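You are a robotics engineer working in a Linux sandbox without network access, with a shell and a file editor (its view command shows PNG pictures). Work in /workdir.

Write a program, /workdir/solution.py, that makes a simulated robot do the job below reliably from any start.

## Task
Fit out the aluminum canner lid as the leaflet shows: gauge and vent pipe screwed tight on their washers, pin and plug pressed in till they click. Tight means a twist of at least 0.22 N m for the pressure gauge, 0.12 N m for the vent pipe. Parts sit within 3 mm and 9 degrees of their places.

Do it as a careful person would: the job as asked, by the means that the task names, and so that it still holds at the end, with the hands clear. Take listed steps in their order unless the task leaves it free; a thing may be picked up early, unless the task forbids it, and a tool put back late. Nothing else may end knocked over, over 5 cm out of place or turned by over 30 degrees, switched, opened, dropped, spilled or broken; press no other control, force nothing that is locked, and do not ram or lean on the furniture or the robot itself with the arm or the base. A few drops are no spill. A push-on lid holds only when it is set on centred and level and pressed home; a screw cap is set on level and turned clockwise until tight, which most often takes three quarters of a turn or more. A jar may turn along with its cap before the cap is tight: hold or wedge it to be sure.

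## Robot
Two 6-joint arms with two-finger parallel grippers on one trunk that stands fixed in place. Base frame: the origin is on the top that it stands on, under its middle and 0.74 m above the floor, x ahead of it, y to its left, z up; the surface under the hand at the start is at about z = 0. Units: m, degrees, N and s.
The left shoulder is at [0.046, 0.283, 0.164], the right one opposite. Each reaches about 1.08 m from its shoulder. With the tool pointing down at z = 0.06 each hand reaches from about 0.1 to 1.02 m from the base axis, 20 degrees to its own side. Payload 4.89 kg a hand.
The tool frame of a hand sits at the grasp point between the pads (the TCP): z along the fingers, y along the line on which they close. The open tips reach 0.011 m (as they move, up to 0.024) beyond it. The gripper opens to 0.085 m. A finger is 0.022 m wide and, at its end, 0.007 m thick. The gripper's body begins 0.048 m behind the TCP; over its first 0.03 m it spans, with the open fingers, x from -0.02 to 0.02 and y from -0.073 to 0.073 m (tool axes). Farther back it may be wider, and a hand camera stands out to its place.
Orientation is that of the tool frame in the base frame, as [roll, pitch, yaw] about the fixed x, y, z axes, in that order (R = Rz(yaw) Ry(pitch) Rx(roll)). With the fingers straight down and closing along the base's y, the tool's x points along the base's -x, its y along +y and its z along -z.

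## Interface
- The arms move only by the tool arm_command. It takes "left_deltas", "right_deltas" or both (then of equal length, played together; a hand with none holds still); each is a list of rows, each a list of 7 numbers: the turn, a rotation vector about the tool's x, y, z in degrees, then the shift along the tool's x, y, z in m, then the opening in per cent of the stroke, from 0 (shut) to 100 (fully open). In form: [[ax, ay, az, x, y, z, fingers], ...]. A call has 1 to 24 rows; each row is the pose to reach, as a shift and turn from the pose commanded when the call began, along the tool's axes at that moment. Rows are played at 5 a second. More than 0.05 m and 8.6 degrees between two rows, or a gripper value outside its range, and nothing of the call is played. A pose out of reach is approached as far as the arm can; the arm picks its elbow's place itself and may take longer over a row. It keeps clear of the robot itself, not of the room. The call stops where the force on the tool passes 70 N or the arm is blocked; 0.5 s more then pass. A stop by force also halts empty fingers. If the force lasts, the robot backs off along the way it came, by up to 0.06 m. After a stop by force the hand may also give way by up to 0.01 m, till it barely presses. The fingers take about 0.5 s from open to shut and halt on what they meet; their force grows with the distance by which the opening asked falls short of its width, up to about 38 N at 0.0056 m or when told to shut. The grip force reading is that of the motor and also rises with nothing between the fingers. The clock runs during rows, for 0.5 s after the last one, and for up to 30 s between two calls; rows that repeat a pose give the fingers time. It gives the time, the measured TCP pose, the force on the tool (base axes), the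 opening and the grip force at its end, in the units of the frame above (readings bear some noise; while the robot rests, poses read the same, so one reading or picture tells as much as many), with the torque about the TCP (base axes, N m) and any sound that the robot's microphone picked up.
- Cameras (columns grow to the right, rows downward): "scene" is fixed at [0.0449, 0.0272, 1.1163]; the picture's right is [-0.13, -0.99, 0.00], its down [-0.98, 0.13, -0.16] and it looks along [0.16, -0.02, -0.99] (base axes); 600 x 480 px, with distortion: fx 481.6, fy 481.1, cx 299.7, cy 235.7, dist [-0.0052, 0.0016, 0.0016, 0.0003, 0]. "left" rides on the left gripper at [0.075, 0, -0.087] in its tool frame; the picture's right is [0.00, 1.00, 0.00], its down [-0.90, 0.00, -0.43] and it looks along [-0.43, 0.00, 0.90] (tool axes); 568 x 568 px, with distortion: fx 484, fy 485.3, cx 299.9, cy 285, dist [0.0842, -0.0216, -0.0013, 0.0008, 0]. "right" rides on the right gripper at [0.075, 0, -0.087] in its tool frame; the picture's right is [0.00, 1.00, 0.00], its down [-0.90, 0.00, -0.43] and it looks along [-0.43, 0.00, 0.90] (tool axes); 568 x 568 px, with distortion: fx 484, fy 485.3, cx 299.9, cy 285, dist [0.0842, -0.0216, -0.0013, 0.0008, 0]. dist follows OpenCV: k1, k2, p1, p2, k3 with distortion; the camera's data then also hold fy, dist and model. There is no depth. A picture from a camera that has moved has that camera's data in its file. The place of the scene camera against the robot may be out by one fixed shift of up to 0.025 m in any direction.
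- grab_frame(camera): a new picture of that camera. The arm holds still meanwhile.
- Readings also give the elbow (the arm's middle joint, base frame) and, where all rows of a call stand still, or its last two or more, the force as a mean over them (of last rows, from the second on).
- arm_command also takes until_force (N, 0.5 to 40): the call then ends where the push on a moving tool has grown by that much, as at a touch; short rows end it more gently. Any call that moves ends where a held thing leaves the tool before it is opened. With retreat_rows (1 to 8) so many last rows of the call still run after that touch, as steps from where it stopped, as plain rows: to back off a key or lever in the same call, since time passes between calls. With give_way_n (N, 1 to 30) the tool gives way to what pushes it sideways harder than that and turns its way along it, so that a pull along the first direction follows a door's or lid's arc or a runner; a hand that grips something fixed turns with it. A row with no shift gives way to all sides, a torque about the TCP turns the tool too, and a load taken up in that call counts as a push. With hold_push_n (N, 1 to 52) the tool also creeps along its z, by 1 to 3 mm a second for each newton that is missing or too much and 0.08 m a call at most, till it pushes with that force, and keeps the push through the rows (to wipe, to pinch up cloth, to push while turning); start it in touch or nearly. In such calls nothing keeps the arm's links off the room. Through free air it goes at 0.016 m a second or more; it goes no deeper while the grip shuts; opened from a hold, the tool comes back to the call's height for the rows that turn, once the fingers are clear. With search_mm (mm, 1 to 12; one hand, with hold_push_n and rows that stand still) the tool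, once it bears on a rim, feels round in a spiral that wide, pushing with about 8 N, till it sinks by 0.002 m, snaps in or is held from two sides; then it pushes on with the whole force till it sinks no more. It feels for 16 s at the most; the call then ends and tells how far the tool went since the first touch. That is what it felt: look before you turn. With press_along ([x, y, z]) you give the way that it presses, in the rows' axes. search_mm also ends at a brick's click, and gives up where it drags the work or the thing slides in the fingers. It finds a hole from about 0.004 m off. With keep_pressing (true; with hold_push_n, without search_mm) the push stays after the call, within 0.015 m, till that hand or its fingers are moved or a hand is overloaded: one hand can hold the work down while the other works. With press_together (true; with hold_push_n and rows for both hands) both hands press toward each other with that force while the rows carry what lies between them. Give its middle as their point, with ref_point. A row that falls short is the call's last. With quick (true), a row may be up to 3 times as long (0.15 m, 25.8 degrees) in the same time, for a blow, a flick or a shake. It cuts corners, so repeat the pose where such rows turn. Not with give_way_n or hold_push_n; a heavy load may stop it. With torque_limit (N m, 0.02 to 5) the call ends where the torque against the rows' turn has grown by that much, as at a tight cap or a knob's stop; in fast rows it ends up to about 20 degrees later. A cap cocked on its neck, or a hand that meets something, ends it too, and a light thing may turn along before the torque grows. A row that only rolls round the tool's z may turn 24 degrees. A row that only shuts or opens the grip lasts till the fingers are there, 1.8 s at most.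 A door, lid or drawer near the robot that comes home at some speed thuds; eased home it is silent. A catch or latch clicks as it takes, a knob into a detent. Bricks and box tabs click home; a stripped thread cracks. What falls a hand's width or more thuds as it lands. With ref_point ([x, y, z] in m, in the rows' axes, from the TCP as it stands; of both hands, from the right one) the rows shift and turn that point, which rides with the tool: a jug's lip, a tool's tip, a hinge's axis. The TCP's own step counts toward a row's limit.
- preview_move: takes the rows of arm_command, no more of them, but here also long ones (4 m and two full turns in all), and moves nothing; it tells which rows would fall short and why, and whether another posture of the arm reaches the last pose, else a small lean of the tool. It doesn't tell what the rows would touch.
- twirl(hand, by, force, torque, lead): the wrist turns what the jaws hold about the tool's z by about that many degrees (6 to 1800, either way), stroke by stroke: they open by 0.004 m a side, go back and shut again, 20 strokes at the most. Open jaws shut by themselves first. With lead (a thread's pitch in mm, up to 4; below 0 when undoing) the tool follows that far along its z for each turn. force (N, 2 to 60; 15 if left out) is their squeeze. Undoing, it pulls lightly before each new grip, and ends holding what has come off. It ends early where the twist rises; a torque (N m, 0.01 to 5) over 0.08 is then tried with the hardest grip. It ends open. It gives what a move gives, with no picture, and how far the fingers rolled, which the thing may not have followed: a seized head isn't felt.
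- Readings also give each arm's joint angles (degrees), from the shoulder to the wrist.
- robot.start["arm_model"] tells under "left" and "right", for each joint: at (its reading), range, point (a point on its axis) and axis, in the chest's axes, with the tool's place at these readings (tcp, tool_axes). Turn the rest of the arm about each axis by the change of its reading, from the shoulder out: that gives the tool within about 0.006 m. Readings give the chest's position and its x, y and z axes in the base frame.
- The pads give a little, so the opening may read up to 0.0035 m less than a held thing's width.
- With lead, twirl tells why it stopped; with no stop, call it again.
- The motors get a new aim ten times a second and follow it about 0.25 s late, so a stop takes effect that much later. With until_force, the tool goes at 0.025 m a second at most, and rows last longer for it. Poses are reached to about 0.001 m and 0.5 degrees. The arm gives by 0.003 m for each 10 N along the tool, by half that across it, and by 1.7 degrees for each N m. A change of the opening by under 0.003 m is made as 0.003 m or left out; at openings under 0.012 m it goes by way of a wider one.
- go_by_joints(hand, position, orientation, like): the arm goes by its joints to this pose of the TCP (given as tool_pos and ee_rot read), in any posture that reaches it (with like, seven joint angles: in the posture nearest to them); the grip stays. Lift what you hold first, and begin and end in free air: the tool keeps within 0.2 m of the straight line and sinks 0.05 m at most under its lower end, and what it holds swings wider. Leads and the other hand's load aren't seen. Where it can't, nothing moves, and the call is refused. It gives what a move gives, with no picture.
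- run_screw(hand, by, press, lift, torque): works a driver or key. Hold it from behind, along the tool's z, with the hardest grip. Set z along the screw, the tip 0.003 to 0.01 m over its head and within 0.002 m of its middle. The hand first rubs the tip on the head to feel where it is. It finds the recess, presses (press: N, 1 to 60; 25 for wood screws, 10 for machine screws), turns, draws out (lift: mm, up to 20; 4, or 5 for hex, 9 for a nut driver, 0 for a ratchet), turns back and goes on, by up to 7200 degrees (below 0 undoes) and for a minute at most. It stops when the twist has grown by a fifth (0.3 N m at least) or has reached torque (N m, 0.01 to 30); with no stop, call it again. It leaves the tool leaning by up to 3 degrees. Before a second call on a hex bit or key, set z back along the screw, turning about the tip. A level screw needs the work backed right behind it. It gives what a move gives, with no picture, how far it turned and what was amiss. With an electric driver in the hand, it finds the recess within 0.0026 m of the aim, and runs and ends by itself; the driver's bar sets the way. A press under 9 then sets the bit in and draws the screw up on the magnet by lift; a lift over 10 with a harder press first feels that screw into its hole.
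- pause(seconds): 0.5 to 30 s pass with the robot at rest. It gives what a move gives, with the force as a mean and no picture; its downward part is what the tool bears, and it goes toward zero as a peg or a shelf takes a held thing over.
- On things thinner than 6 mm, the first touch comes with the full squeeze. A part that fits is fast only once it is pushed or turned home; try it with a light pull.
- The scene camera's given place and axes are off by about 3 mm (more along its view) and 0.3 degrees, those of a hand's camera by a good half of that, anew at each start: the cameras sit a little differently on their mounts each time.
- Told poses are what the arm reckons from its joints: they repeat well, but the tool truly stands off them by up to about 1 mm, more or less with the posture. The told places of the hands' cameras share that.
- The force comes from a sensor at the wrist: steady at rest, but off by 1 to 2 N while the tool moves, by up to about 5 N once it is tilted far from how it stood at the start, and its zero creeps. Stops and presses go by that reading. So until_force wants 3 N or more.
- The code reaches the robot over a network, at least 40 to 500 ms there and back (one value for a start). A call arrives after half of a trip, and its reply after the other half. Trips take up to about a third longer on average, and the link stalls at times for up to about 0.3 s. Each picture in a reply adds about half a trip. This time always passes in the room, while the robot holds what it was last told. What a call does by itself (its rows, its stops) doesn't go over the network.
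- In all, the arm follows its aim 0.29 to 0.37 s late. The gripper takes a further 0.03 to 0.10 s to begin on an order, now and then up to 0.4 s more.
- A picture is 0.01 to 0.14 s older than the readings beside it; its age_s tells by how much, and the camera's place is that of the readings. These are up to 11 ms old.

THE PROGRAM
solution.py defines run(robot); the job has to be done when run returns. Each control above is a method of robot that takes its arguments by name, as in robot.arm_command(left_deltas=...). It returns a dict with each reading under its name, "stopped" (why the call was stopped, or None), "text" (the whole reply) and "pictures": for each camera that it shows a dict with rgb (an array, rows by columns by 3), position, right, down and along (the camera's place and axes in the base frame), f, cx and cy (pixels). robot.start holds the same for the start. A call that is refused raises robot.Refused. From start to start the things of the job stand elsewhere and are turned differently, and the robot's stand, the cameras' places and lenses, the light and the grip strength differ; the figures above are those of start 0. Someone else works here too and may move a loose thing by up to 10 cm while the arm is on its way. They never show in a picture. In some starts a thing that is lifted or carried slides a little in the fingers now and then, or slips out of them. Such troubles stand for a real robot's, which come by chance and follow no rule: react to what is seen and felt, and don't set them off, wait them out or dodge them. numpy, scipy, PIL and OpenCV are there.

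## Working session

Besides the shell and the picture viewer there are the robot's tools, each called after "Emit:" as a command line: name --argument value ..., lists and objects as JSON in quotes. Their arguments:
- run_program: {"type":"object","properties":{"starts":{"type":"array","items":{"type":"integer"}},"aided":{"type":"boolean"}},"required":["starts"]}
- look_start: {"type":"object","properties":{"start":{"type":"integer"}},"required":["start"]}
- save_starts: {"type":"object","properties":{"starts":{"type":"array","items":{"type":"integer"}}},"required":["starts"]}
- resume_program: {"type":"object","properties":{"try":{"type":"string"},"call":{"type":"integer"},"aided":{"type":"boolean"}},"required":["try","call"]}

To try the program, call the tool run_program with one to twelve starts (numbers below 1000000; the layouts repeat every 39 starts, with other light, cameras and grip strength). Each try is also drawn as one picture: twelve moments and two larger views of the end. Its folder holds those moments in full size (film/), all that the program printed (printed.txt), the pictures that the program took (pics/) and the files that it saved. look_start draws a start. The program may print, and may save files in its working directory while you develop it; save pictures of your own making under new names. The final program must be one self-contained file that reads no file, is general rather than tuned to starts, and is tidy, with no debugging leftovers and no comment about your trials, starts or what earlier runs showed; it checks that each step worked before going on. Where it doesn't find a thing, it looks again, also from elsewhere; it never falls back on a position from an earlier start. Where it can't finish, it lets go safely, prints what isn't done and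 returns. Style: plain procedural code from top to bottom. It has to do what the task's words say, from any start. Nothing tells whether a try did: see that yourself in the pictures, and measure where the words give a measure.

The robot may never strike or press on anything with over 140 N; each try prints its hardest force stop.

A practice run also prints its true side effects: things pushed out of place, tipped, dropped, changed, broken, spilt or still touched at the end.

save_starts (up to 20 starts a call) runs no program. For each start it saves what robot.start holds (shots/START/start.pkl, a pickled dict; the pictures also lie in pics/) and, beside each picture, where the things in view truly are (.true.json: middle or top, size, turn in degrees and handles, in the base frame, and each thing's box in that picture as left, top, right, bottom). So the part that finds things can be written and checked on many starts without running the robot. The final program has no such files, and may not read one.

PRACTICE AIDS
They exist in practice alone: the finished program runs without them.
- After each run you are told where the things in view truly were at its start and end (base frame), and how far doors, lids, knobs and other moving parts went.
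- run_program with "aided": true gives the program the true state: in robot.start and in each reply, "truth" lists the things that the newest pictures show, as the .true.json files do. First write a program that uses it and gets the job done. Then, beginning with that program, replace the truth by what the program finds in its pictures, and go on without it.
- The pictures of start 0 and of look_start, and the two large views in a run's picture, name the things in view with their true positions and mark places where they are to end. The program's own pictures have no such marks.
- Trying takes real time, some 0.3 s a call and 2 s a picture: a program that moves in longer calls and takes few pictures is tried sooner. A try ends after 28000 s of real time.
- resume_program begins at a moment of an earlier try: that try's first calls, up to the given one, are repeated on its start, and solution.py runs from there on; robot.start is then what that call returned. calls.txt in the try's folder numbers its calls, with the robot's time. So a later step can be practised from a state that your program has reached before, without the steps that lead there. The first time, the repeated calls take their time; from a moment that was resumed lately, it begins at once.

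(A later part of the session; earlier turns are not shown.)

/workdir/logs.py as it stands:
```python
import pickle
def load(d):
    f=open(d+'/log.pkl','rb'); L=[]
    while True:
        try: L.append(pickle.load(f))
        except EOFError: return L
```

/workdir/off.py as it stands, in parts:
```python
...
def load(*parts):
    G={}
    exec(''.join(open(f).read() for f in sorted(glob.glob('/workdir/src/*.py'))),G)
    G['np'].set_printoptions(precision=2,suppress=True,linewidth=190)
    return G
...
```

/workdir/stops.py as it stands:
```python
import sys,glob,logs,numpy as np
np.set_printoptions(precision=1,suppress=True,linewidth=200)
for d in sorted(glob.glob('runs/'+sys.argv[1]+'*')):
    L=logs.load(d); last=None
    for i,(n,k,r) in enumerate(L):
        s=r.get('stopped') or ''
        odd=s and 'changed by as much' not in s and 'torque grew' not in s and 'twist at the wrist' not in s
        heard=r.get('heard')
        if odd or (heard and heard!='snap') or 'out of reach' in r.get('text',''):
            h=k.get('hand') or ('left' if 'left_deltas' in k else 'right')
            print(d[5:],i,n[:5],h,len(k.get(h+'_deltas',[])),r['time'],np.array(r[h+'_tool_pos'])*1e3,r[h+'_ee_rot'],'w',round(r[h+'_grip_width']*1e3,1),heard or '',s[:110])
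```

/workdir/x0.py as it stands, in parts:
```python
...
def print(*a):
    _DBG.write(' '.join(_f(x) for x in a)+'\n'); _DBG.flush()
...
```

```bash
cd /workdir; cat x0.py | head -120; cat sum.sh sec.sh; ./sum.sh 035 | cut -c1-170 | head -90
```

```text
def TR(n): return cell['robot'].truth[n]
_DBG=open('dbg.txt','w')
def _f(x):
    if isinstance(x,np.ndarray): return '['+' '.join(f'{v:.1f}' for v in x.ravel())+']'
    return str(x)
def print(*a):
    _DBG.write(' '.join(_f(x) for x in a)+'\n'); _DBG.flush()
def rep(h,tag=''):
    n=cell['now']; print(tag,'|#%d'%cell['robot'].n,'p',np.array(n[h+'_tool_pos'])*1e3,'F',np.array(n[h+'_ft_force']),'Tz',n[h+'_ft_torque'][2],'w',round(n[h+'_grip_width']*1e3,1),(n['stopped'] or '').split(':')[-1][:45],{k:v for k,v in n.items() if k not in('stopped','text','time','truth','pictures','chest position','chest axes') and not k.startswith(('left_','right_','stopped')) and 'joints allow' not in k and k!='stops so far'} or '')
def tr(*names):
    for t in cell['robot'].last_truth:
        if t['name'] in names: print('     TRUE',t['name'],np.array(t['centre'])*1e3,'yaw',t['yaw'],'tilt',t['tilt'],np.array(t['foot_top_z'])*1e3)
def site(n,z): return place(cell['lid'],[LID_HOLES[n][0]*MM,LID_HOLES[n][1]*MM,z])
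def dbg(view,kind,pose,size=240):
    c=place(pose,middle_of(kind)); half=max(0.03,1.6*span_of(kind)); pitch=half/(size//2)
    im=overhead(view,view['rgb'],c,half,pitch)[...,::-1].clip(0,255).astype(np.uint8).copy()
    for (m,a,b),col in zip(stencils(window(view,kind,c,half,pitch),kind,pose,len(im)),[(0,255,0),(255,0,255)]):
        a=np.uint8(a>0) if a.ndim==2 else np.uint8(np.abs(a).sum(2)>np.abs(a).max()/4)
        im[(a>0)&(cv2.erode(a,np.ones((3,3)))==0)&((np.indices(a.shape).sum(0)//3)%2==0)]=col
    cv2.imwrite(f"d{cell['robot'].n:03d}_{kind.split()[0]}.png",im)
import time as _time
DEV_MOST=5
def dev_start(robot):
    global _T0
    _T0=_time.time(); np.set_printoptions(precision=1); return _Rec(robot)
def dev_state():
    if 'STATE' in globals():
        import base64; cell.update(_pk.loads(base64.b64decode(STATE))); cell['n0']=N0; snap('left')
def dev_step(name):
    h=cell.get('holder') or 'right'; play(h,[cell['aim'][h]])
    n=cell['robot'].n+cell.get('n0',0)
    _pk.dump({k:v for k,v in cell.items() if k not in('robot','now','last view')},open(f"state_{n}.pkl",'wb'))
    print('=====',name,'#',n,'t',round(cell['now']['time']),'wall',round(_time.time()-_T0),'cpu',round(_time.process_time()))
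NM={'pin':'lock pin','plug':'safety plug','vent':'vent pipe','gauge':'pressure gauge','regulator':'weight regulator','ring 1':'weight ring','ring 2':'weight ring','red washer':'red washer','blue washer':'blue washer'}

def near_truth(n,p):
    c=[t for t in cell['robot'].last_truth if t['name']==NM[n]]
    return min(c,key=lambda t:norm(np.array(t['centre'])-p)) if c else None
def terr(n,pose,tag=''):
    t=near_truth(n,middle(n,pose))
    if t: print('    ',tag,'true-belief',(np.array(t['centre'])-middle(n,pose))*1e3,'tilt',t['tilt'],round(angle_between(pose[1][:,2],UP)),'yaw',t['yaw'],round(heading(pose[1][:,0])))
def trh(tag=''):
    n=cell['held']; tool=pose_of(cell['holder']); pose=compose(tool,cell['in hand'])
    t=near_truth(n,middle(n,pose))
    if t: print('     inhand',tag,'(tool)',(np.array(t['centre'])-middle(n,pose))@tool[1]*1e3,'tilt',t['tilt'],round(angle_between(pose[1][:,2],UP)),'z',np.array(t['foot_top_z'])*1e3)
#!/bin/bash
for d in runs/$1_*; do echo "## ${d#runs/} $(grep -E 'SEATED gauge' $d/dbg.txt | sed 's/.*tilt/tilt/') $(grep -c 'fitted out' $d/dbg.txt)"; grep -E "Setback|Skipped|Not done" $d/dbg.txt | cut -c1-150; done; python3 stops.py $1 | cut -c1-190
#!/bin/bash
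# sec.sh run pattern [maxlines] : prints the debug sections whose header matches
awk -v p="$2" '/^=====/{on=($0 ~ p)} on' runs/$1*/dbg.txt | cut -c1-${4:-150} | head -${3:-60}
## 035_start13 tilt 0 0 yaw -83.0 -84 1
Setback with the pin: the fingers missed the pin.
Setback with the vent: the vent has slipped out of the fingers.
Setback with the gauge: the gauge has slipped out of the fingers.
Setback with the gauge: the gauge does not go in.
Setback with the regulator: the regulator does not go in.
## 035_start16 tilt 0 0 yaw -87.0 -81 1
Setback with the regulator: the lid is not to be found.
Setback with the regulator: the regulator is no longer where it was.
## 035_start19 tilt 0 0 yaw -93.0 -93 1
## 035_start2  0
Setback with the plug: the plug has slipped out of the fingers.
Setback with the plug: the plug is not to be found.
Setback with the plug: the plug is not to be found.
Setback with the plug: the plug is not to be found.
Setback with the plug: the plug is not to be found.
Not done: plug, pin, blue washer, red washer, vent, gauge, regulator, ring 1, ring 2.
## 035_start22 tilt 0 0 yaw 4.0 1 1
Setback with the gauge: the gauge does not go in.
Setback with the gauge: the gauge has slipped out of the fingers.
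Setback with the gauge: the gauge has slipped out of the fingers.
Setback with the gauge: the gauge does not go in.
Setback with the regulator: the fingers missed the regulator.
Setback with the ring 1: the ring 1 has slipped out of the fingers.
## 035_start23 tilt 0 0 yaw 1.0 2 1
Setback with the pin: the pin has slipped out of the fingers.
Setback with the red washer: the red washer does not lie in its recess.
Setback with the red washer: the fingers missed the red washer.
## 035_start24 tilt 0 0 yaw -167.0 -168 1
Setback with the pin: the fingers missed the pin.
## 035_start29 tilt 0 0 yaw -90.0 -91 0
Setback with the red washer: the red washer has slipped out of the fingers.
Setback with the regulator: the regulator has slipped out of the fingers.
Setback with the regulator: the regulator has slipped out of the fingers.
Setback with the regulator: the regulator cannot be reached.
Setback with the regulator: the regulator cannot be reached.
Setback with the regulator: the regulator cannot be reached.
Not done: regulator, ring 1, ring 2.
## 035_start30 tilt 0 0 yaw -93.0 -92 1
Setback with the pin: the pin has slipped out of the fingers.
Setback with the ring 1: the ring 1 has slipped out of the fingers.
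## 035_start4 tilt 0 0 yaw 82.0 83 0
Setback with the red washer: the red washer has slipped out of the fingers.
Setback with the vent: the vent has slipped out of the fingers.
Setback with the vent: the vent has slipped out of the fingers.
Setback with the gauge: the gauge does not go in.
Setback with the regulator: the regulator is no longer where it was.
Setback with the regulator: the regulator is no longer where it was.
Setback with the regulator: the regulator is no longer where it was.
Setback with the regulator: the regulator is no longer where it was.
Setback with the regulator: the regulator is no longer where it was.
Not done: regulator, ring 1, ring 2.
## 035_start5 tilt 0 0 yaw 178.0 180 1
Setback with the plug: the fingers missed the plug.
Setback with the pin: the pin has slipped out of the fingers.
Setback with the vent: the vent has slipped out of the fingers.
Setback with the regulator: the lid is not to be found.
## 035_start9 tilt 0 0 yaw 1.0 2 1
Setback with the gauge: the gauge does not go in.
Setback with the ring 1: the ring 1 has slipped out of the fingers.
035_start13 248 arm_c left 24 580.5 [428.4 383.1 111.2] [175.7, -2.4, -57.0] w 40.7  stopped in row 11 (left hand): the held thing left the tool; the commanded pose is no
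035_start13 363 arm_c right 7 972.8 [277.9 149.7 132.9] [-179.9, 0.1, -127.8] w 13.6  stopped in row 6 (right hand): the held thing left the tool; the commanded pose is n
035_start2 75 arm_c left 11 206.4 [292.1 -67.8 105.1] [179.9, 0.2, 134.1] w 13.3  stopped in row 9 (left hand): the held thing left the tool; the commanded pose is now th
035_start22 364 arm_c right 7 904.7 [404.6 383.7  68. ] [179.9, 40.3, -113.0] w 45.2  stopped in row 6 (right hand): the held thing left the tool; the commanded pose is n
035_start22 384 arm_c right 7 967.7 [405.1 383.5  83.1] [179.9, 39.9, -116.4] w 45.2  stopped in row 7 (right hand): the held thing left the tool; the commanded pose is n
035_start22 586 arm_c left 7 1422.1 [ 191.7 -458.    36.7] [180.0, 39.9, 45.1] w 31.6  
035_start22 624 arm_c right 7 1506.9 [ 89.6 213.   74.3] [-179.7, 0.0, -105.1] w 30.8  stopped in row 7 (right hand): the held thing left the tool; the commanded pose is 
035_start23 106 arm_c left 24 283.9 [364.6 347.2 102.1] [170.0, 22.4, -58.5] w 7.2  stopped in row 10 (left hand): the held thing left the tool; the commanded pose is now
035_start23 279 arm_c left 1 656.2 [287.6   1.2  65.8] [179.7, 0.1, 136.7] w 16.8  stopped in row 1 (left hand): the held thing left the tool; the commanded pose is now t
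035_start23 301 arm_c right 2 713.5 [282.5  -0.9  59.3] [179.5, 0.0, -135.1] w 17.3  stopped in row 1 (right hand): the force on the tool passed its limit at 70 N (the re
035_start29 174 arm_c left 13 365.4 [ 403.3 -134.7  103.2] [-179.5, 0.3, 151.7] w 17.2  stopped in row 7 (left hand): the held thing left the tool; the commanded pose is 
035_start29 379 arm_c left 24 919.5 [ 254.2 -224.3  134.4] [-179.3, 13.4, 93.0] w 10.4  stopped in row 11 (left hand): the held thing left the tool; the commanded pose is
035_start29 418 arm_c left 24 1020.1 [ 281.3 -151.6  151.5] [179.4, 22.5, 143.3] w 10.8  stopped in row 4 (left hand): the held thing left the tool; the commanded pose is
035_start30 108 arm_c right 24 276.8 [449.4 119.5 144. ] [175.4, 14.4, -75.5] w 8.0 thud stopped in row 6 (right hand): the held thing left the tool; the commanded pose i
035_start30 455 arm_c right 7 1234.3 [193.7 285.6  84.3] [-179.9, -0.2, -105.0] w 31.6  stopped in row 7 (right hand): the held thing left the tool; the commanded pose is
035_start4 172 arm_c left 14 387.4 [ 385.9 -134.8  111.3] [-179.8, 0.2, 149.9] w 16.9 thud stopped in row 6 (left hand): the held thing left the tool; the commanded pose 
035_start4 237 arm_c right 7 561.0 [298.8 366.1  88. ] [179.8, 20.5, -165.3] w 0.0  stopped in row 7 (right hand): the held thing left the tool; the commanded pose is now
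035_start4 278 arm_c left 7 681.2 [424.4 429.3  85.7] [-179.7, 19.9, -89.6] w 0.0  stopped in row 7 (left hand): the held thing left the tool; the commanded pose is now t
035_start5 166 arm_c right 24 461.1 [196.7 137.9 110. ] [169.1, 21.4, -31.1] w 7.6  stopped in row 6 (right hand): the held thing left the tool; the commanded pose is now
035_start5 260 arm_c left 7 652.6 [495.4 315.1  73. ] [-179.7, 0.1, -25.7] w 0.0  stopped in row 6 (left hand): the held thing left the tool; the commanded pose is now th
035_start9 474 arm_c right 6 1135.6 [165.2 317.4  74.5] [-179.7, 10.1, -89.9] w 29.2  stopped in row 6 (right hand): the held thing left the tool; the commanded pose is n
```

```bash
cd /workdir; ./sec.sh 035_start9 "gauge" 90 170; echo ------; ./sec.sh 035_start13 "regulator" 60 170
```

```text
===== gauge # 264 t 683 wall 1313 cpu 79
  inspect gauge 0.85 0.87 [311.3 86.0 11.7] [0.1 0.4 -1.5] 90 0.9 colour
      true-belief [-0.3 1.0 0.3] tilt 90 90 yaw 105.0 104
  pick gauge left 0.78 [0.8 1.0 0.0] lean 30 open 0.066 worth -0.48
      true-belief [-1.1 -0.0 0.3] tilt 90 90 yaw 105.0 105
  at [0.3 0.6 0.5] |#273 p [325.9 91.7 24.9] F [-1.5 -0.3 -1.0] Tz 0.04 w 66.4  
  gripped |#274 p [325.9 91.8 24.9] F [-1.5 0.7 -1.0] Tz 0.0 w 54.4  
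     inhand gripped (tool) [-0.7 -0.2 0.6] tilt 90 90 z [0.0 23.0]
     inhand lifted (tool) [-1.3 -0.5 1.4] tilt 90 90 z [60.0 83.0]
  peek [34.6 -20.0 30.0] 20 steep 32
     inhand peek (tool) [-1.1 -1.2 1.7] tilt 12 14 z [30.0 117.0]
  hole [0.2 0.2 0.0]
  roll 0.49 [-7.7 11.7 7.7]
     touch 17.5 push [-0.7 0.4 5.0] moved -0.1
  insert 0 0 short 12.7 |#285 p [289.5 143.2 75.2] F [-0.4 -2.6 1.1] Tz -0.19 w 54.4  
     inhand  (tool) [-0.8 -0.1 1.5] tilt 2 0 z [17.0 100.0]
     touch 7.3 push [0.9 -0.4 5.3] moved 0.2
  insert 2 0 short 2.0 |#290 p [291.4 141.1 64.5] F [0.5 -3.0 0.7] Tz -0.25 w 54.4  
     inhand  (tool) [-1.2 -0.4 1.4] tilt 3 0 z [6.0 90.0]
  inspect gauge 0.83 0.85 [279.3 151.0 47.5] [0.1 -0.5 0.6] 0 1.6 colour
      true-belief [0.7 0.0 0.5] tilt 0 0 yaw -119.0 61
  face -1.0 0.0 -0.58
  pick gauge right 0.97 [0.9 0.7 0.0] lean 0 open 0.035 worth 3.86
      true-belief [-0.2 -0.6 0.5] tilt 0 0 yaw -119.0 -120
  at [ 0.2 -0.1  0.2] |#306 p [279.5 150.9 83.7] F [0.5 -1.2 0.5] Tz 0.03 w 35.6  
  gripped |#307 p [279.4 150.9 83.8] F [0.3 -0.8 0.5] Tz 0.01 w 22.8  
     inhand gripped (tool) [-0.4 -0.5 -0.2] tilt 0 0 z [7.0 88.0]
     inhand lifted (tool) [0.1 -0.0 0.3] tilt 0 0 z [66.0 148.0]
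  peek [-20.0 -0.8 30.0] 0 steep 17
     inhand peek (tool) [-0.6 0.8 6.9] tilt 0 0 z [45.0 127.0]
  seen red washer 0.75 [-0.6 2.7 0.0]
  offset [-0.9 1.8 0.0]
     touch 19.1 push [0.1 -0.3 -0.3] moved 1.4
     touch 15.1 push [0.1 -0.8 3.8] moved -0.0
  insert 0 0 short 10.1 |#318 p [231.5 -51.3 108.6] F [1.2 -1.0 -2.7] Tz -0.01 w 22.8  
     inhand  (tool) [-0.5 0.7 6.6] tilt 0 0 z [25.0 106.0]
     touch 19.0 push [0.1 1.0 0.1] moved 0.4
     touch 15.3 push [-0.7 3.6 2.9] moved 0.0
  insert 2 0 short 10.3 |#325 p [228.7 -51.0 108.8] F [0.5 0.4 -3.0] Tz -0.02 w 22.8  
     inhand  (tool) [0.4 0.0 6.8] tilt 0 0 z [25.0 106.0]
     touch 23.5 push [0.2 -0.2 3.7] moved 0.0
  insert -2 0 short 18.5 |#330 p [233.4 -51.5 117.0] F [0.4 -1.1 0.0] Tz -0.01 w 22.8  
     inhand  (tool) [-0.3 0.5 8.0] tilt 0 0 z [33.0 114.0]
     touch 23.5 push [-1.4 -1.2 1.9] moved -0.0
     touch 23.5 push [-1.5 -1.4 2.0] moved -0.0
  insert 0 1.5 short 18.5 |#337 p [230.6 -52.4 117.0] F [0.9 -1.6 0.4] Tz 0.01 w 22.8  
     inhand  (tool) [-0.6 0.6 8.0] tilt 0 0 z [33.0 114.0]
     touch 22.2 push [-3.1 -1.0 3.3] moved 0.1
  insert 0 -1.5 short 17.8 |#342 p [230.4 -49.9 116.3] F [0.4 -1.2 -0.8] Tz 0.02 w 22.8  
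     inhand  (tool) [-0.6 0.1 7.3] tilt 0 0 z [32.0 114.0]
     touch 15.5 push [-2.2 2.6 2.8] moved 0.0
  insert 4 0 short 11.5 |#347 p [227.4 -51.6 110.0] F [0.4 0.3 -0.8] Tz 0.02 w 22.8  
     inhand  (tool) [-0.5 -0.5 7.0] tilt 0 0 z [26.0 107.0]
     touch 23.3 push [0.9 -0.9 3.9] moved -0.0
  insert -4 0 short 18.3 |#352 p [235.6 -51.6 116.8] F [-0.1 -0.8 -0.5] Tz 0.0 w 22.8  
     inhand  (tool) [-0.4 0.3 7.8] tilt 0 0 z [33.0 114.0]
     touch 22.0 push [1.3 -0.1 1.6] moved 1.5
     touch 20.5 push [0.5 -0.9 3.8] moved -0.0
  insert 6 0 short 15.5 |#359 p [225.5 -52.0 114.0] F [1.3 -1.3 0.5] Tz 0.02 w 22.8  
     inhand  (tool) [-0.4 -0.0 7.0] tilt 0 0 z [30.0 111.0]
     touch 23.3 push [0.5 -0.3 2.3] moved -0.0
  insert -6 0 short 18.4 |#364 p [237.3 -50.5 116.9] F [0.9 -1.2 0.4] Tz 0.01 w 22.8  
     inhand  (tool) [-0.2 0.5 7.9] tilt 0 0 z [33.0 114.0]
Setback with the gauge: the gauge does not go in.
===== gauge # 366 t 861 wall 1699 cpu 85
     touch 4.1 push [1.1 0.3 3.1] moved 0.0
  inspect gauge 0.84 0.84 [299.9 350.9 40.5] [0.0 0.1 -0.1] 0 1.3 colour
      true-belief [0.1 -0.9 0.5] tilt 0 0 yaw -119.0 63
  face 1.0 0.135 0.61
  pick gauge right 0.96 [0.2 0.5 0.0] lean 0 open 0.035 worth 3.72
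      true-belief [-0.1 -1.4 0.5] tilt 0 0 yaw -119.0 -119
  at [-0.2 -0.2 -0.2] |#384 p [299.7 350.7 76.3] F [0.6 -1.4 0.9] Tz 0.05 w 35.2  
  gripped |#385 p [299.7 350.7 76.4] F [0.8 -1.2 1.4] Tz 0.04 w 22.8  
     inhand gripped (tool) [0.5 -0.6 -0.6] tilt 0 0 z [0.0 81.0]
     inhand lifted (tool) [0.9 0.3 -0.5] tilt 0 0 z [60.0 141.0]
  peek [-20.0 -0.8 30.0] 0 steep 17
     inhand peek (tool) [0.6 -0.2 -0.1] tilt 0 0 z [52.0 133.0]
  offset None
  find_lid ['plug', 'gauge'] [-3.1 0.6 0.0]
  peek [-2.5 39.9 30.0] 0 steep 25
     inhand peek (tool) [0.2 -0.1 -0.0] tilt 0 0 z [52.0 133.0]
  seen red washer 0.72 [-0.1 -0.1 0.0]
  offset [-1.0 -0.5 0.0]
     touch 8.5 push [-0.2 3.2 3.2] moved 0.0
  insert 0 0 short 3.5 |#398 p [226.3 -50.6 102.0] F [1.3 -0.6 0.5] Tz 0.04 w 22.8  
     inhand  (tool) [-0.2 0.4 -0.0] tilt 0 0 z [25.0 106.0]
  stroke 287 |#403 p [226.1 -51.5 101.4] F [0.8 -0.1 -0.3] Tz 0.0 w 22.8  
  stroke 467 |#407 p [225.3 -51.0 101.8] F [-3.5 -0.6 -0.2] Tz 0.07 w 22.8  
  stroke 647 |#411 p [226.5 -51.2 101.3] F [3.4 -1.1 -0.5] Tz 0.05 w 22.8  
  stroke 827 |#415 p [225.0 -51.6 101.3] F [-1.9 -1.3 -0.3] Tz 0.08 w 22.8  
------
===== regulator # 496 t 1235 wall 2454 cpu 77
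  inspect regulator 0.69 0.69 [280.6 -461.0 23.5] [0.2 0.2 0.1] 0 1.0 colour
      true-belief [0.4 0.0 0.5] tilt 0 0 yaw -33.0 0
  pick regulator left 0.73 [-0.2 -0.3 0.0] lean 10 open 0.032 worth 2.78
      true-belief [0.6 0.3 0.5] tilt 0 0 yaw -33.0 0
  at [ 0.1  0.  -0.1] |#508 p [281.7 -464.6 31.7] F [-0.1 0.3 0.5] Tz 0.0 w 31.7  
  gripped |#509 p [281.9 -464.5 31.8] F [-0.3 0.2 0.6] Tz 0.0 w 19.6  
     inhand gripped (tool) [-0.2 0.0 -0.5] tilt 0 0 z [0.0 47.0]
     inhand lifted (tool) [3.8 -0.1 28.0] tilt 1 0 z [31.0 79.0]
  peek [11.7 -16.2 30.0] 0 steep 23
     inhand peek (tool) [3.7 0.2 27.6] tilt 2 1 z [60.0 109.0]
  seen vent 0.56 [-0.1 -1.2 0.0]
  offset [-0.1 -1.2 0.0]
     touch 33.4 push [2.2 -2.1 -1.7] moved -0.3
     touch 33.4 push [2.4 -1.7 -0.1] moved -0.2
     touch 31.8 push [-0.1 0.5 -1.8] moved -0.8
     touch 31.4 push [0.7 -0.5 -2.4] moved -0.3
     touch 31.6 push [0.4 -0.3 -0.4] moved 0.0
     touch 30.4 push [1.4 1.4 -3.3] moved -0.0
     touch 29.5 push [0.5 1.0 -1.7] moved -0.7
     touch 27.9 push [3.2 -2.6 -3.6] moved -0.1
  insert 0 0 short 23.0 |#530 p [278.1 -93.5 103.8] F [4.1 -5.8 0.8] Tz -0.02 w 16.7  
     inhand  (tool) [-7.3 0.2 26.2] tilt 40 0 z [36.0 106.0]
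     touch 26.7 push [0.7 -0.4 3.6] moved -0.0
  insert 2 0 short 21.7 |#535 p [279.0 -93.2 102.5] F [0.1 0.2 0.6] Tz -0.01 w 16.7  
     inhand  (tool) [-6.8 0.6 26.8] tilt 40 0 z [34.0 104.0]
     touch 31.8 push [1.4 -3.6 2.4] moved -0.2
  insert -2 0 short 27.3 |#540 p [277.5 -91.3 108.1] F [1.9 -1.6 0.8] Tz -0.01 w 16.7  
     inhand  (tool) [-7.3 -0.2 26.5] tilt 40 0 z [40.0 110.0]
     touch 30.2 push [2.5 -2.0 2.8] moved -0.6
  insert 0 1.5 short 25.8 |#545 p [278.9 -91.4 106.6] F [2.1 -2.0 0.0] Tz 0.01 w 16.7  
     inhand  (tool) [-7.5 0.2 26.1] tilt 40 0 z [39.0 109.0]
     touch 30.2 push [1.5 -1.7 2.5] moved -0.2
  insert 0 -1.5 short 25.5 |#550 p [276.8 -93.1 106.3] F [2.1 -1.6 0.2] Tz -0.03 w 16.7  
     inhand  (tool) [-7.0 0.5 26.7] tilt 40 0 z [38.0 108.0]
     touch 23.9 push [0.8 -1.7 3.4] moved 0.3
  insert 4 0 short 19.4 |#555 p [279.8 -95.5 100.2] F [1.5 -1.4 0.3] Tz 0.0 w 16.7  
     inhand  (tool) [-6.9 -0.3 26.5] tilt 40 0 z [32.0 102.0]
     touch 35.2 push [0.3 -1.7 3.9] moved 0.0
  insert -4 0 short 30.6 |#560 p [275.2 -89.0 111.4] F [1.9 -3.6 0.9] Tz -0.01 w 16.7  
     inhand  (tool) [-7.9 -0.1 25.9] tilt 40 0 z [44.0 114.0]
     touch 21.2 push [1.0 -1.6 3.1] moved 0.4
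  insert 6 0 short 16.4 |#565 p [281.3 -97.2 97.2] F [1.4 -1.7 0.7] Tz -0.02 w 16.7  
     inhand  (tool) [-7.3 -0.0 26.6] tilt 41 0 z [29.0 99.0]
     touch 35.8 push [-0.5 -1.0 2.0] moved -0.4
  insert -6 0 short 31.5 |#570 p [275.3 -88.0 112.3] F [1.7 -4.3 0.5] Tz -0.02 w 16.7  
     inhand  (tool) [-7.9 -0.3 25.8] tilt 41 0 z [45.0 115.0]
Setback with the regulator: the regulator does not go in.
===== regulator # 572 t 1373 wall 2841 cpu 82
     touch 24.0 push [1.5 -4.7 -24.2] moved -0.1
     touch 24.1 push [1.6 -4.0 -25.2] moved 0.0
     touch 24.1 push [1.7 -3.8 -25.0] moved 0.0
     touch 24.1 push [1.7 -4.1 -25.2] moved 0.0
     touch 24.1 push [2.2 -3.9 -25.2] moved 0.0
     touch 24.1 push [2.5 -4.1 -25.1] moved 0.0
     touch 24.1 push [1.3 -3.8 -25.1] moved 0.0
     touch 24.1 push [1.7 -5.3 -25.3] moved 0.0
  inspect regulator 0.76 0.76 [305.8 -511.3 23.5] [-0.3 0.2 0.1] 0 1.0 colour
      true-belief [0.2 0.3 0.5] tilt 0 0 yaw -80.0 0
  pick regulator right 0.76 [0.4 0.1 0.0] lean 0 open 0.032 worth 3.19
```

```bash
cd /workdir; cat stops.py; cat off.py; ./sec.sh 035_start16 "regulator" 60 150
```

```text
import sys,glob,logs,numpy as np
np.set_printoptions(precision=1,suppress=True,linewidth=200)
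for d in sorted(glob.glob('runs/'+sys.argv[1]+'*')):
    L=logs.load(d); last=None
    for i,(n,k,r) in enumerate(L):
        s=r.get('stopped') or ''
        odd=s and 'changed by as much' not in s and 'torque grew' not in s and 'twist at the wrist' not in s
        heard=r.get('heard')
        if odd or (heard and heard!='snap') or 'out of reach' in r.get('text',''):
            h=k.get('hand') or ('left' if 'left_deltas' in k else 'right')
            print(d[5:],i,n[:5],h,len(k.get(h+'_deltas',[])),r['time'],np.array(r[h+'_tool_pos'])*1e3,r[h+'_ee_rot'],'w',round(r[h+'_grip_width']*1e3,1),heard or '',s[:110])
import glob,sys,pickle,data,os
def load(*parts):
    G={}
    exec(''.join(open(f).read() for f in sorted(glob.glob('/workdir/src/*.py'))),G)
    G['np'].set_printoptions(precision=2,suppress=True,linewidth=190)
    return G
def views(G,d):
    s,F=data.frames(d); cell=G['cell']; G['read_arms'](s)
    cell['mount']={h:(G['CAMERA_PLACE'].copy(),G['CAMERA_AXES'].copy()) for h in G['HANDS']}
    V=[]
    for f in F:
        cell['now']=f['now']; v=G['make_view'](f['hand'],f['pic']); v['truth']=f['truth']; v['i']=f['i']; v['pic']=f['pic']; v['now']=f['now']; V.append(v)
    return s,V
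NAMES={'pin':'lock pin','plug':'safety plug','vent':'vent pipe','gauge':'pressure gauge','regulator':'weight regulator','ring':'weight ring','red washer':'red washer','blue washer':'blue washer'}
def prepare(G,d):
    """views with tint and (right) mount calibrated"""
    s,V=views(G,d); cell=G['cell']; np=G['np']
    cell['tint']={h:G['table_tint']([v for v in V if v['hand']==h and G['camera_of'](v)[0][2]>0.35]) for h in G['HANDS']}
    T=[t for v in V for t in v['truth'] if t['name']=='aluminum lid'][-1]; lid=G['level_pose'](*T['centre'][:2],T['yaw'])
    for h in G['HANDS']:
        cell['mount'][h],l,e=G['fit_mount'](h,[v for v in V if v['hand']==h],lid)
    cell['lid']=l
    return s,V
def overlay(G,view,kind,pose,size=180,steel='colour'):
    np=G['np']; cv2=G['cv2']
    c=G['place'](pose,G['middle_of'](kind)); half=1.6*G['span_of'](kind); pitch=half/(size//2)
    im=G['overhead'](view,view['rgb'],c,half,pitch)[...,::-1].clip(0,255).astype(np.uint8).copy()
    s=G['window'](view,kind,c,half,pitch,steel)
    for (m,a,b),col in zip(G['stencils'](s,kind,pose,len(im)),[(0,255,0),(255,0,255)]):
        a=np.uint8(a>0) if a.ndim==2 else np.uint8(np.abs(a).sum(2)>np.abs(a).max()/4)
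        im[(a>0)&(cv2.erode(a,np.ones((3,3)))==0)&((np.indices(a.shape).sum(0)//3)%2==0)]=col
    return im
def state(G,run,n,upto=None):
    import logs
    d=glob.glob('/workdir/runs/'+run)[0]; L=logs.load(d); cell=G['cell']
    cell.update(pickle.load(open(f'{d}/state_{n}.pkl','rb'))); cell['now']=[r for k,_,r in L[:(upto or n)+1] if k!='grab_frame'][-1]
    i=max(i for i in range((upto or n)+1) if L[i][0]=='grab_frame'); h=L[i][1]['camera']; now=cell['now']
    cell['now']=[r for k,_,r in L[:i] if k!='grab_frame'][-1]; cell['last view']=G['make_view'](h,L[i][2]['pictures'][h]); cell['now']=now
    return L
def truth(L,name,upto=None):
    return [t for _,_,r in L[:upto] for t in r.get('truth') or [] if t['name']==name]
===== regulator # 350 t 872 wall 1739 cpu 45
  inspect regulator 0.77 0.77 [287.4 -299.8 23.5] [-0.1 0.0 0.6] 0 0.2 colour
      true-belief [0.6 -0.2 0.5] tilt 0 0 yaw -82.0 0
  pick regulator left 0.72 [1.1 -0.6 0.0] lean 0 open 0.032 worth 3.42
      true-belief [-0.4 0.4 0.5] tilt 0 0 yaw -82.0 0
  at [ 0.5 -0.5  0.5] |#362 p [287.9 -300.3 30.9] F [-1.6 -0.5 0.6] Tz -0.02 w 31.2  
  gripped |#363 p [287.9 -300.3 31.1] F [-1.5 -0.2 1.4] Tz -0.01 w 19.5  
     inhand gripped (tool) [0.7 -0.6 0.2] tilt 0 0 z [0.0 47.0]
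     inhand lifted (tool) [0.5 -0.0 0.2] tilt 0 0 z [59.0 107.0]
  peek [12.5 -15.6 30.0] 0 steep 18
     inhand peek (tool) [-0.4 -0.3 0.4] tilt 0 0 z [90.0 137.0]
  seen vent 0.56 [2.3 -2.7 0.0]
  offset [2.3 -2.7 0.0]
  find_lid [] None
  find_lid [] None
  find_lid [] None
  find_lid [] None
Setback with the regulator: the lid is not to be found.
===== regulator # 378 t 952 wall 1876 cpu 51
  inspect regulator 0.74 0.74 [424.9 -302.1 23.5] [0.2 0.2 0.3] 0 0.5 colour
      true-belief [-0.9 0.1 0.5] tilt 0 0 yaw -81.0 0
  pick regulator right -0.0 [17.2 -0.8 0.0] lean 0 open 0.032 worth 3.39
      true-belief [39.0 -70.1 0.5] tilt 0 0 yaw -80.0 0
Setback with the regulator: the regulator is no longer where it was.
===== regulator # 395 t 1003 wall 1960 cpu 55
  survey for regulator
  inspect regulator 0.77 0.77 [481.6 -372.8 23.5] [-0.1 -0.5 -0.4] 0 1.6 colour
      true-belief [-0.6 -0.2 0.5] tilt 0 0 yaw -80.0 0
  pick regulator right 0.83 [-0.5 -0.2 0.0] lean 0 open 0.032 worth 3.43
      true-belief [-0.1 -0.0 0.5] tilt 0 0 yaw -80.0 0
  at [ 0.6 -0.  -0. ] |#429 p [482.2 -372.8 30.4] F [-0.5 -0.5 1.1] Tz 0.02 w 31.7  
  gripped |#430 p [482.1 -372.8 30.6] F [-0.9 -0.3 1.5] Tz 0.03 w 20.0  
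     inhand gripped (tool) [0.0 -0.2 -0.3] tilt 0 0 z [0.0 47.0]
     inhand lifted (tool) [0.6 -0.3 0.7] tilt 0 0 z [60.0 107.0]
  peek [11.6 16.3 30.0] 0 steep 18
     inhand peek (tool) [0.4 -0.1 -0.3] tilt 0 0 z [92.0 139.0]
  seen vent 0.57 [-0.1 0.5 0.0]
  offset [-0.1 0.5 0.0]
     touch 19.3 push [2.1 2.4 0.7] moved 0.6
     touch 15.4 push [1.3 2.3 1.2] moved 0.1
     touch 9.9 push [1.1 3.7 0.8] moved 0.2
     touch 7.0 push [0.8 4.1 1.0] moved 0.1
     touch 5.7 push [2.5 2.5 1.2] moved 0.3
     touch 5.2 push [0.7 4.6 2.6] moved -0.0
  insert 0 0 short 0.2 |#448 p [253.2 40.3 79.6] F [2.0 3.2 0.4] Tz 0.01 w 20.0  
     inhand  (tool) [0.4 -0.0 0.7] tilt 0 0 z [49.0 96.0]
     SEATED regulator true-belief [-0.1 0.0 -0.5] tilt 0 0 yaw -11.0 -80
```

```bash
cd /workdir; ./sec.sh 035_start16 "= gauge" 70 150 | tail -32; echo; grep -h "tighten" runs/03[45]_*/dbg.txt | awk '{printf "%s ",$2} END{print ""}' | fold -w 200; for d in runs/03[245]_*; do echo -n "${d#runs/} "; grep -E "stroke" $d/dbg.txt | tail -1 | awk '{printf "%s ",$2}'; grep -E "tighten" $d/dbg.txt | awk '{printf "%s ",$2}'; grep -E 'SEATED gauge' $d/dbg.txt | sed 's/.*yaw/yaw/'; done | grep yaw
```

```text
     inhand  (tool) [-0.4 -0.5 0.6] tilt 0 0 z [7.0 88.0]
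  inspect gauge 0.8 0.82 [289.8 299.9 47.5] [-0.1 -0.4 1.1] 0 1.3 colour
      true-belief [0.2 -0.9 0.5] tilt 0 0 yaw 165.0 165
  face -1.0 0.119 -0.51
  pick gauge right 0.95 [2.3 -1.3 0.0] lean 0 open 0.035 worth 3.93
      true-belief [-2.0 0.4 0.5] tilt 0 0 yaw 165.0 165
  at [0.1 0.  0.2] |#302 p [289.9 299.9 83.7] F [0.0 0.2 1.1] Tz 0.0 w 35.6  
  gripped |#303 p [289.9 299.9 83.6] F [-0.4 0.4 1.0] Tz 0.02 w 22.9  
     inhand gripped (tool) [0.1 -0.0 -0.4] tilt 0 0 z [7.0 88.0]
     inhand lifted (tool) [0.2 0.4 0.4] tilt 0 0 z [67.0 148.0]
  peek [-3.8 19.6 30.0] 0 steep 16
     inhand peek (tool) [1.0 -0.2 -0.3] tilt 1 0 z [51.0 132.0]
  seen red washer 0.7 [-0.9 -0.1 0.0]
  offset [-1.4 -0.2 0.0]
     touch 8.2 push [-0.7 -0.6 3.5] moved 0.0
  insert 0 0 short 3.2 |#312 p [342.4 55.7 101.7] F [-0.4 0.3 -1.4] Tz 0.0 w 23.1  
     inhand  (tool) [0.8 -0.5 -0.3] tilt 0 0 z [25.0 106.0]
  stroke 206 |#317 p [343.0 54.8 101.4] F [1.5 -2.6 -0.1] Tz 0.04 w 22.9  
  stroke 386 |#321 p [341.9 55.4 101.7] F [-3.6 -2.7 2.5] Tz 0.06 w 22.9  
  stroke 566 |#325 p [342.6 55.0 101.3] F [1.1 -2.0 0.8] Tz 0.04 w 22.9  
  stroke 746 |#329 p [341.4 54.9 101.5] F [-1.8 -2.6 1.0] Tz 0.02 w 22.9  
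  stroke 926 |#333 p [342.5 55.1 101.4] F [1.6 -1.9 1.1] Tz 0.06 w 22.9  
  stroke 1074 |#338 p [341.6 55.2 101.7] F [-1.6 -1.2 3.1] Tz -0.12 w 22.9  the torque grew by the amount asked; the com 
    tighten 0.01
    tighten 0.01
    tighten 0.14
    tighten 0.29
    tighten 0.19
    tighten 0.29
    tighten 0.27
    tighten 0.66
     SEATED gauge true-belief [-0.3 -0.5 0.5] tilt 0 0 yaw -87.0 -81

-0.03 0.22 0.31 0.23 0.38 0.25 0.32 0.2 0.37 0.4 -0.09 0.25 0.28 0.37 0.42 0.23 0.16 0.35 0.28 0.43 0.09 0.06 0.29 0.25 0.31 0.45 0.2 0.27 0.27 0.38 0.12 -0.05 0.1 0.26 0.4 0.14 0.17 0.23 0.33 0.31 0.
46 -0.05 0.0 0.1 0.14 0.43 0.21 0.28 0.1 0.4 0.01 0.01 0.14 0.29 0.19 0.29 0.27 0.66 0.1 0.06 0.31 0.35 0.45 0.1 0.19 0.3 0.14 0.41 0.14 -0.01 0.29 0.1 0.36 0.27 0.4 0.15 0.28 0.2 0.39 0.26 0.21 0.4 0
.18 0.0 0.28 0.27 0.16 0.29 0.45 0.18 0.07 0.06 0.16 0.2 0.46 0.2 0.24 0.35 0.04 0.35 0.5 0.15 0.18 0.32 0.31 0.49 
032_start12 1072 0.2 0.24 0.23 0.35 0.33 0.38 yaw 2.0 -2
032_start13 |#264 032_start15 1075 0.21 0.23 0.12 0.29 0.21 0.24 0.53 yaw -92.0 -92
032_start16 1074 0.17 -0.02 0.32 0.39 yaw -76.0 -81
032_start18 1074 0.17 0.13 0.15 0.43 yaw -88.0 -93
032_start2 |#288 032_start23 032_start3 1075 0.24 0.07 0.16 0.38 yaw 177.0 173
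032_start32 1074 0.15 0.13 0.28 0.41 yaw -166.0 -172
032_start5 032_start8 1074 0.07 0.04 0.34 0.22 0.47 yaw -85.0 -87
032_start9 034_start0 1074 -0.03 0.22 0.31 0.23 0.38 yaw -80.0 -80
034_start14 1076 0.25 0.32 0.2 0.37 0.4 yaw -83.0 -81
034_start19 210 034_start20 1072 -0.09 0.25 0.28 0.37 0.42 yaw -175.0 -176
034_start21 1075 0.23 0.16 0.35 0.28 0.43 yaw -95.0 -93
034_start22 1072 0.09 0.06 0.29 0.25 0.31 0.45 yaw 1.0 1
034_start24 034_start25 1074 0.2 0.27 0.27 0.38 yaw 92.0 91
034_start26 1073 0.12 -0.05 0.1 0.26 0.4 yaw 163.0 163
034_start27 1072 0.14 0.17 0.23 0.33 0.31 0.46 yaw 76.0 77
034_start28 1073 -0.05 0.0 0.1 0.14 0.43 yaw -9.0 -9
034_start4 035_start13 1074 0.21 0.28 0.1 0.4 yaw -83.0 -84
035_start16 1074 0.01 0.01 0.14 0.29 0.19 0.29 0.27 0.66 yaw -87.0 -81
035_start19 1074 0.1 0.06 0.31 0.35 0.45 yaw -93.0 -93
035_start2 035_start22 1071 0.1 0.19 0.3 0.14 0.41 yaw 4.0 1
035_start23 1072 0.14 -0.01 0.29 0.1 0.36 0.27 0.4 yaw 1.0 2
035_start24 1074 0.15 0.28 0.2 0.39 yaw -167.0 -168
035_start29 1076 0.26 0.21 0.4 yaw -90.0 -91
035_start30 1071 0.18 0.0 0.28 0.27 0.16 0.29 0.45 yaw -93.0 -92
035_start4 1072 0.18 0.07 0.06 0.16 0.2 0.46 yaw 82.0 83
035_start5 1073 0.2 0.24 0.35 0.04 0.35 0.5 yaw 178.0 180
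035_start9 1074 0.15 0.18 0.32 0.31 0.49 yaw 1.0 2
```

```bash
cd /workdir; cat > t43.py <<'E'
import sys,glob,logs,numpy as np
for d in sys.argv[1:]:
    L=logs.load(glob.glob('runs/'+d)[0]); 
    idx=[i for i,(n,k,r) in enumerate(L) if 'torque grew' in (r.get('stopped') or '') and n=='arm_command']
    if not idx: continue
    i=idx[-1]; print(d)
    for j in range(i-1,i+14):
        n,k,r=L[j]
        if n!='arm_command': break
        h='left' if 'left_deltas' in k else 'right'
        T={t['name']:t for t in r.get('truth') or []}
        g=T.get('pressure gauge',{}); l=T.get('aluminum lid',{})
        print('  ',j,len(k[h+'_deltas']),'tool',r[h+'_ee_rot'][2],'g',g.get('yaw'),'lid',l.get('yaw'),np.round(np.array(l.get('centre',[0,0,0]))[:2]*1e3,1),'Tz',r[h+'_ft_torque'],'F',r[h+'_ft_force'],'w',r[h+'_grip_width'])
        if r[h+'_grip_width']>0.03 and j>i: break
E
python3 t43.py 035_start16 035_start5 035_start22 035_start29; ls runs/035_start16 | grep -v state_ | grep -v '^d[0-9]'
```

```text
035_start16
   337 24 tool 165.3 g -14.0 lid -81.0 [301.  48.] Tz [-0.13, -0.09, 0.02] F [-3.2, -1.8, 1.8] w 0.0229
   338 24 tool 107.3 g -73.0 lid -81.0 [301.  48.] Tz [0.11, 0.32, -0.12] F [-1.6, -1.2, 3.1] w 0.0229
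   339 2 tool 106.2 g -74.0 lid -81.0 [301.  48.] Tz [-0.21, -0.35, 0.03] F [0.1, 0.6, 1.1] w 0.0229
   340 2 tool 104.3 g -75.0 lid -81.0 [301.  48.] Tz [0.06, 0.33, 0.03] F [1.1, 0.0, 0.8] w 0.0231
   341 2 tool 102.3 g -77.0 lid -81.0 [301.  48.] Tz [0.04, 0.4, 0.16] F [0.5, 0.4, 1.2] w 0.0231
   342 2 tool 100.5 g -79.0 lid -81.0 [301.  48.] Tz [0.06, -0.46, 0.31] F [0.5, 0.6, 1.0] w 0.0231
   343 2 tool 98.3 g -81.0 lid -81.0 [301.  48.] Tz [-0.15, -0.27, 0.21] F [1.3, 1.0, 0.8] w 0.0231
   344 2 tool 96.7 g -83.0 lid -81.0 [301.  48.] Tz [-0.03, 0.27, 0.31] F [0.1, -1.1, 2.6] w 0.0231
   345 2 tool 94.7 g -85.0 lid -81.0 [301.  48.] Tz [0.18, 0.38, 0.29] F [0.1, -1.2, 2.3] w 0.0231
   346 2 tool 92.7 g -86.0 lid -81.0 [301.  48.] Tz [0.17, -0.19, 0.68] F [-0.3, 0.0, 1.1] w 0.0231
   347 2 tool 91.6 g -87.0 lid -81.0 [301.  48.] Tz [0.0, -0.1, 0.01] F [-0.7, 0.0, 1.1] w 0.0341
035_start5
   398 24 tool 66.2 g -114.0 lid 180.0 [256. -32.] Tz [-0.01, 0.45, 0.02] F [-3.9, -3.2, 1.1] w 0.0229
   399 24 tool 7.9 g -172.0 lid 180.0 [256. -32.] Tz [-0.15, 0.1, -0.18] F [0.4, -1.2, 0.0] w 0.0229
   400 2 tool 6.8 g -173.0 lid 180.0 [256. -32.] Tz [0.0, 0.13, 0.2] F [1.1, -0.4, -0.1] w 0.0232
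   401 2 tool 4.9 g -175.0 lid 180.0 [256. -32.] Tz [0.06, 0.0, 0.24] F [1.2, 0.0, -0.3] w 0.0232
   402 2 tool 2.7 g -177.0 lid 180.0 [256. -32.] Tz [0.08, 0.02, 0.35] F [0.8, 0.0, -0.5] w 0.0232
   403 2 tool 1.0 g -178.0 lid 180.0 [256. -32.] Tz [0.17, -0.14, 0.04] F [-0.3, -0.7, 0.3] w 0.0232
   404 2 tool -1.0 g 180.0 lid 180.0 [256. -32.] Tz [-0.11, 0.38, 0.35] F [1.2, -0.4, -0.3] w 0.0232
   405 2 tool -2.9 g 178.0 lid 180.0 [256. -32.] Tz [0.08, 0.28, 0.5] F [1.0, -0.8, -0.3] w 0.0232
   406 2 tool -3.5 g 178.0 lid 180.0 [256. -32.] Tz [0.01, 0.03, -0.01] F [0.4, 0.0, -0.5] w 0.0344
035_start22
   535 2 tool -99.0 g 81.0 lid 2.0 [227. -44.] Tz [-0.06, -0.21, -0.05] F [2.5, 0.1, 0.6] w 0.0228
   536 24 tool -168.0 g 12.0 lid 2.0 [227. -44.] Tz [-0.06, -0.26, -0.15] F [0.0, 0.1, 0.3] w 0.0228
   537 2 tool -169.3 g 11.0 lid 2.0 [227. -44.] Tz [0.32, 0.14, 0.09] F [0.7, -0.6, 0.4] w 0.0228
   538 2 tool -171.1 g 9.0 lid 2.0 [227. -44.] Tz [-0.21, -0.04, 0.18] F [-0.4, -0.4, 1.6] w 0.0228
   539 2 tool -172.9 g 7.0 lid 2.0 [227. -44.] Tz [-0.02, 0.01, 0.29] F [-0.6, -0.6, 1.7] w 0.0228
   540 2 tool -175.0 g 5.0 lid 2.0 [227. -44.] Tz [0.22, 0.19, 0.13] F [1.5, -0.1, 0.5] w 0.0231
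   541 2 tool -176.7 g 4.0 lid 2.0 [227. -44.] Tz [0.06, -0.23, 0.4] F [0.7, 0.7, 0.7] w 0.0231
   542 2 tool -177.3 g 4.0 lid 2.0 [227. -44.] Tz [-0.03, 0.05, 0.0] F [0.4, 0.1, 0.7] w 0.0343
035_start29
   356 24 tool 156.2 g -24.0 lid -91.0 [356.  -4.] Tz [0.09, -0.05, 0.05] F [-0.6, -3.7, 0.0] w 0.0228
   357 24 tool 94.6 g -85.0 lid -91.0 [356.  -4.] Tz [-0.03, 0.24, -0.19] F [0.6, -0.1, 0.8] w 0.0228
   358 2 tool 93.6 g -86.0 lid -91.0 [356.  -4.] Tz [-0.06, -0.04, 0.25] F [0.1, 0.2, 0.4] w 0.0228
   359 2 tool 91.4 g -88.0 lid -91.0 [356.  -4.] Tz [-0.05, 0.16, 0.2] F [0.7, -0.1, 0.5] w 0.0232
   360 2 tool 89.6 g -90.0 lid -91.0 [356.  -4.] Tz [-0.07, -0.14, 0.39] F [0.7, 1.0, 0.1] w 0.0232
   361 2 tool 89.1 g -90.0 lid -91.0 [356.  -4.] Tz [0.0, 0.01, 0.01] F [0.0, 0.2, -0.2] w 0.0344
calls.txt
dbg.txt
face297.png
film
film.png
log.pkl
pics
printed.txt
solution.py
```

```bash
cd /workdir; python3 - <<'E'
import logs,glob,numpy as np
L=logs.load('runs/035_start16')
print(L[345][2]['text'][:1500]); print([k for k in L[345][2] if not k.startswith('left_')])
print(open('runs/035_start16/printed.txt').read()[-1500:])
for i,(n,k,r) in enumerate(L):
    if n=='twirl': print(i,k,r['stopped'],r['text'][:700]); 
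E
```

```text
time: 865.9
left_tool_pos: [-0.3253, 0.7454, 0.2782]
left_ee_rot: [179.9, -0.3, -84.9]
left_ft_force: [-1.2, -0.2, 0.6]
left_ft_torque: [0.04, -0.2, -0.01]
left_grip_width: 0.0848
left_gripper_force: 0.1
left_joint angles: [-155.1, 0.1, 0.0, 100.0, 100.0, 90.3, -60.0]
left_elbow: [0.0621, 0.4271, 0.5891]
right_tool_pos: [0.3416, 0.0553, 0.1017]
right_ee_rot: [-179.7, 0.1, 94.7]
right_ft_force: [0.1, -1.2, 2.3]
right_ft_torque: [0.18, 0.38, 0.29]
right_grip_width: 0.0231
right_gripper_force: 49.5
right_joint angles: [45.3, 16.1, 0.0, 109.4, 125.2, 89.9, 130.5]
right_elbow: [0.1378, -0.331, 0.5719]
right joints allow a turn about the tool's z of: [40.0, -300.0]
chest position: [-0.0001, -0.0, 0.164]
chest axes: [[1.0, 0.0, 0.0], [0.0, 1.0, 0.0], [0.0, 0.0, 1.0]]
['stopped', 'text', 'time', 'right_tool_pos', 'right_ee_rot', 'right_ft_force', 'right_ft_torque', 'right_grip_width', 'right_gripper_force', 'right_joint angles', 'right_elbow', "right joints allow a turn about the tool's z of", 'chest position', 'chest axes', 'truth', 'pictures']

264 {'hand': 'right', 'by': 750, 'lead': 1.0, 'force': 20, 'torque': 0.22} None time: 647.5
left_tool_pos: [-0.3253, 0.7454, 0.2782]
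left_ee_rot: [179.9, -0.3, -84.9]
left_ft_force: [-1.2, -0.4, 0.9]
left_mean force: [-1.19, -0.18, 0.81]
left_ft_torque: [0.07, -0.19, -0.01]
left_grip_width: 0.0848
left_gripper_force: 0.0
left_joint angles: [-155.1, 0.1, 0.0, 100.0, 100.0, 90.3, -60.0]
left_elbow: [0.0621, 0.4271, 0.5891]
right_tool_pos: [0.2545, 0.0403, 0.0611]
right_ee_rot: [179.6, 0.4, -156.4]
right_ft_force: [-0.6, 0.2, 0.6]
right_mean force: [-0.76, 0.42, 0.54]
right_ft_torque: [-0.02, -0.1, 0.01]
right_grip_width: 0.026
right_gripper_force: 0.0
right_joint angles: [51.5, 13.6, 0.0, 121.0, 135.1, 89.9, 27.9]
right_elbow: [0.1168, -0.338, 0.5771]
chest position: [-0.
265 {'hand': 'right', 'by': 750, 'lead': 1.0, 'force': 20, 'torque': 0.22} the twist at the wrist rose to the torque asked for time: 681.4
left_tool_pos: [-0.3253, 0.7454, 0.2782]
left_ee_rot: [179.9, -0.3, -84.9]
left_ft_force: [-1.6, -0.8, 0.8]
left_mean force: [-1.36, -0.36, 0.82]
left_ft_torque: [0.12, -0.24, -0.01]
left_grip_width: 0.0848
left_gripper_force: 0.1
left_joint angles: [-155.1, 0.1, 0.0, 100.0, 100.0, 90.3, -60.0]
left_elbow: [0.0621, 0.4271, 0.5891]
right_tool_pos: [0.2545, 0.0409, 0.0604]
right_ee_rot: [179.4, 0.4, -131.2]
right_ft_force: [-0.4, -0.1, 0.8]
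right_mean force: [-0.37, -0.02, 0.87]
right_ft_torque: [0.03, -0.06, 0.0]
right_grip_width: 0.026
right_gripper_force: 0.0
right_joint angles: [51.3, 13.6, 0.0, 121.0, 135.1, 89.5, 2.6]
right_elbow: [0.117, -0.3369, 0.5769]
chest position: [-0.
```

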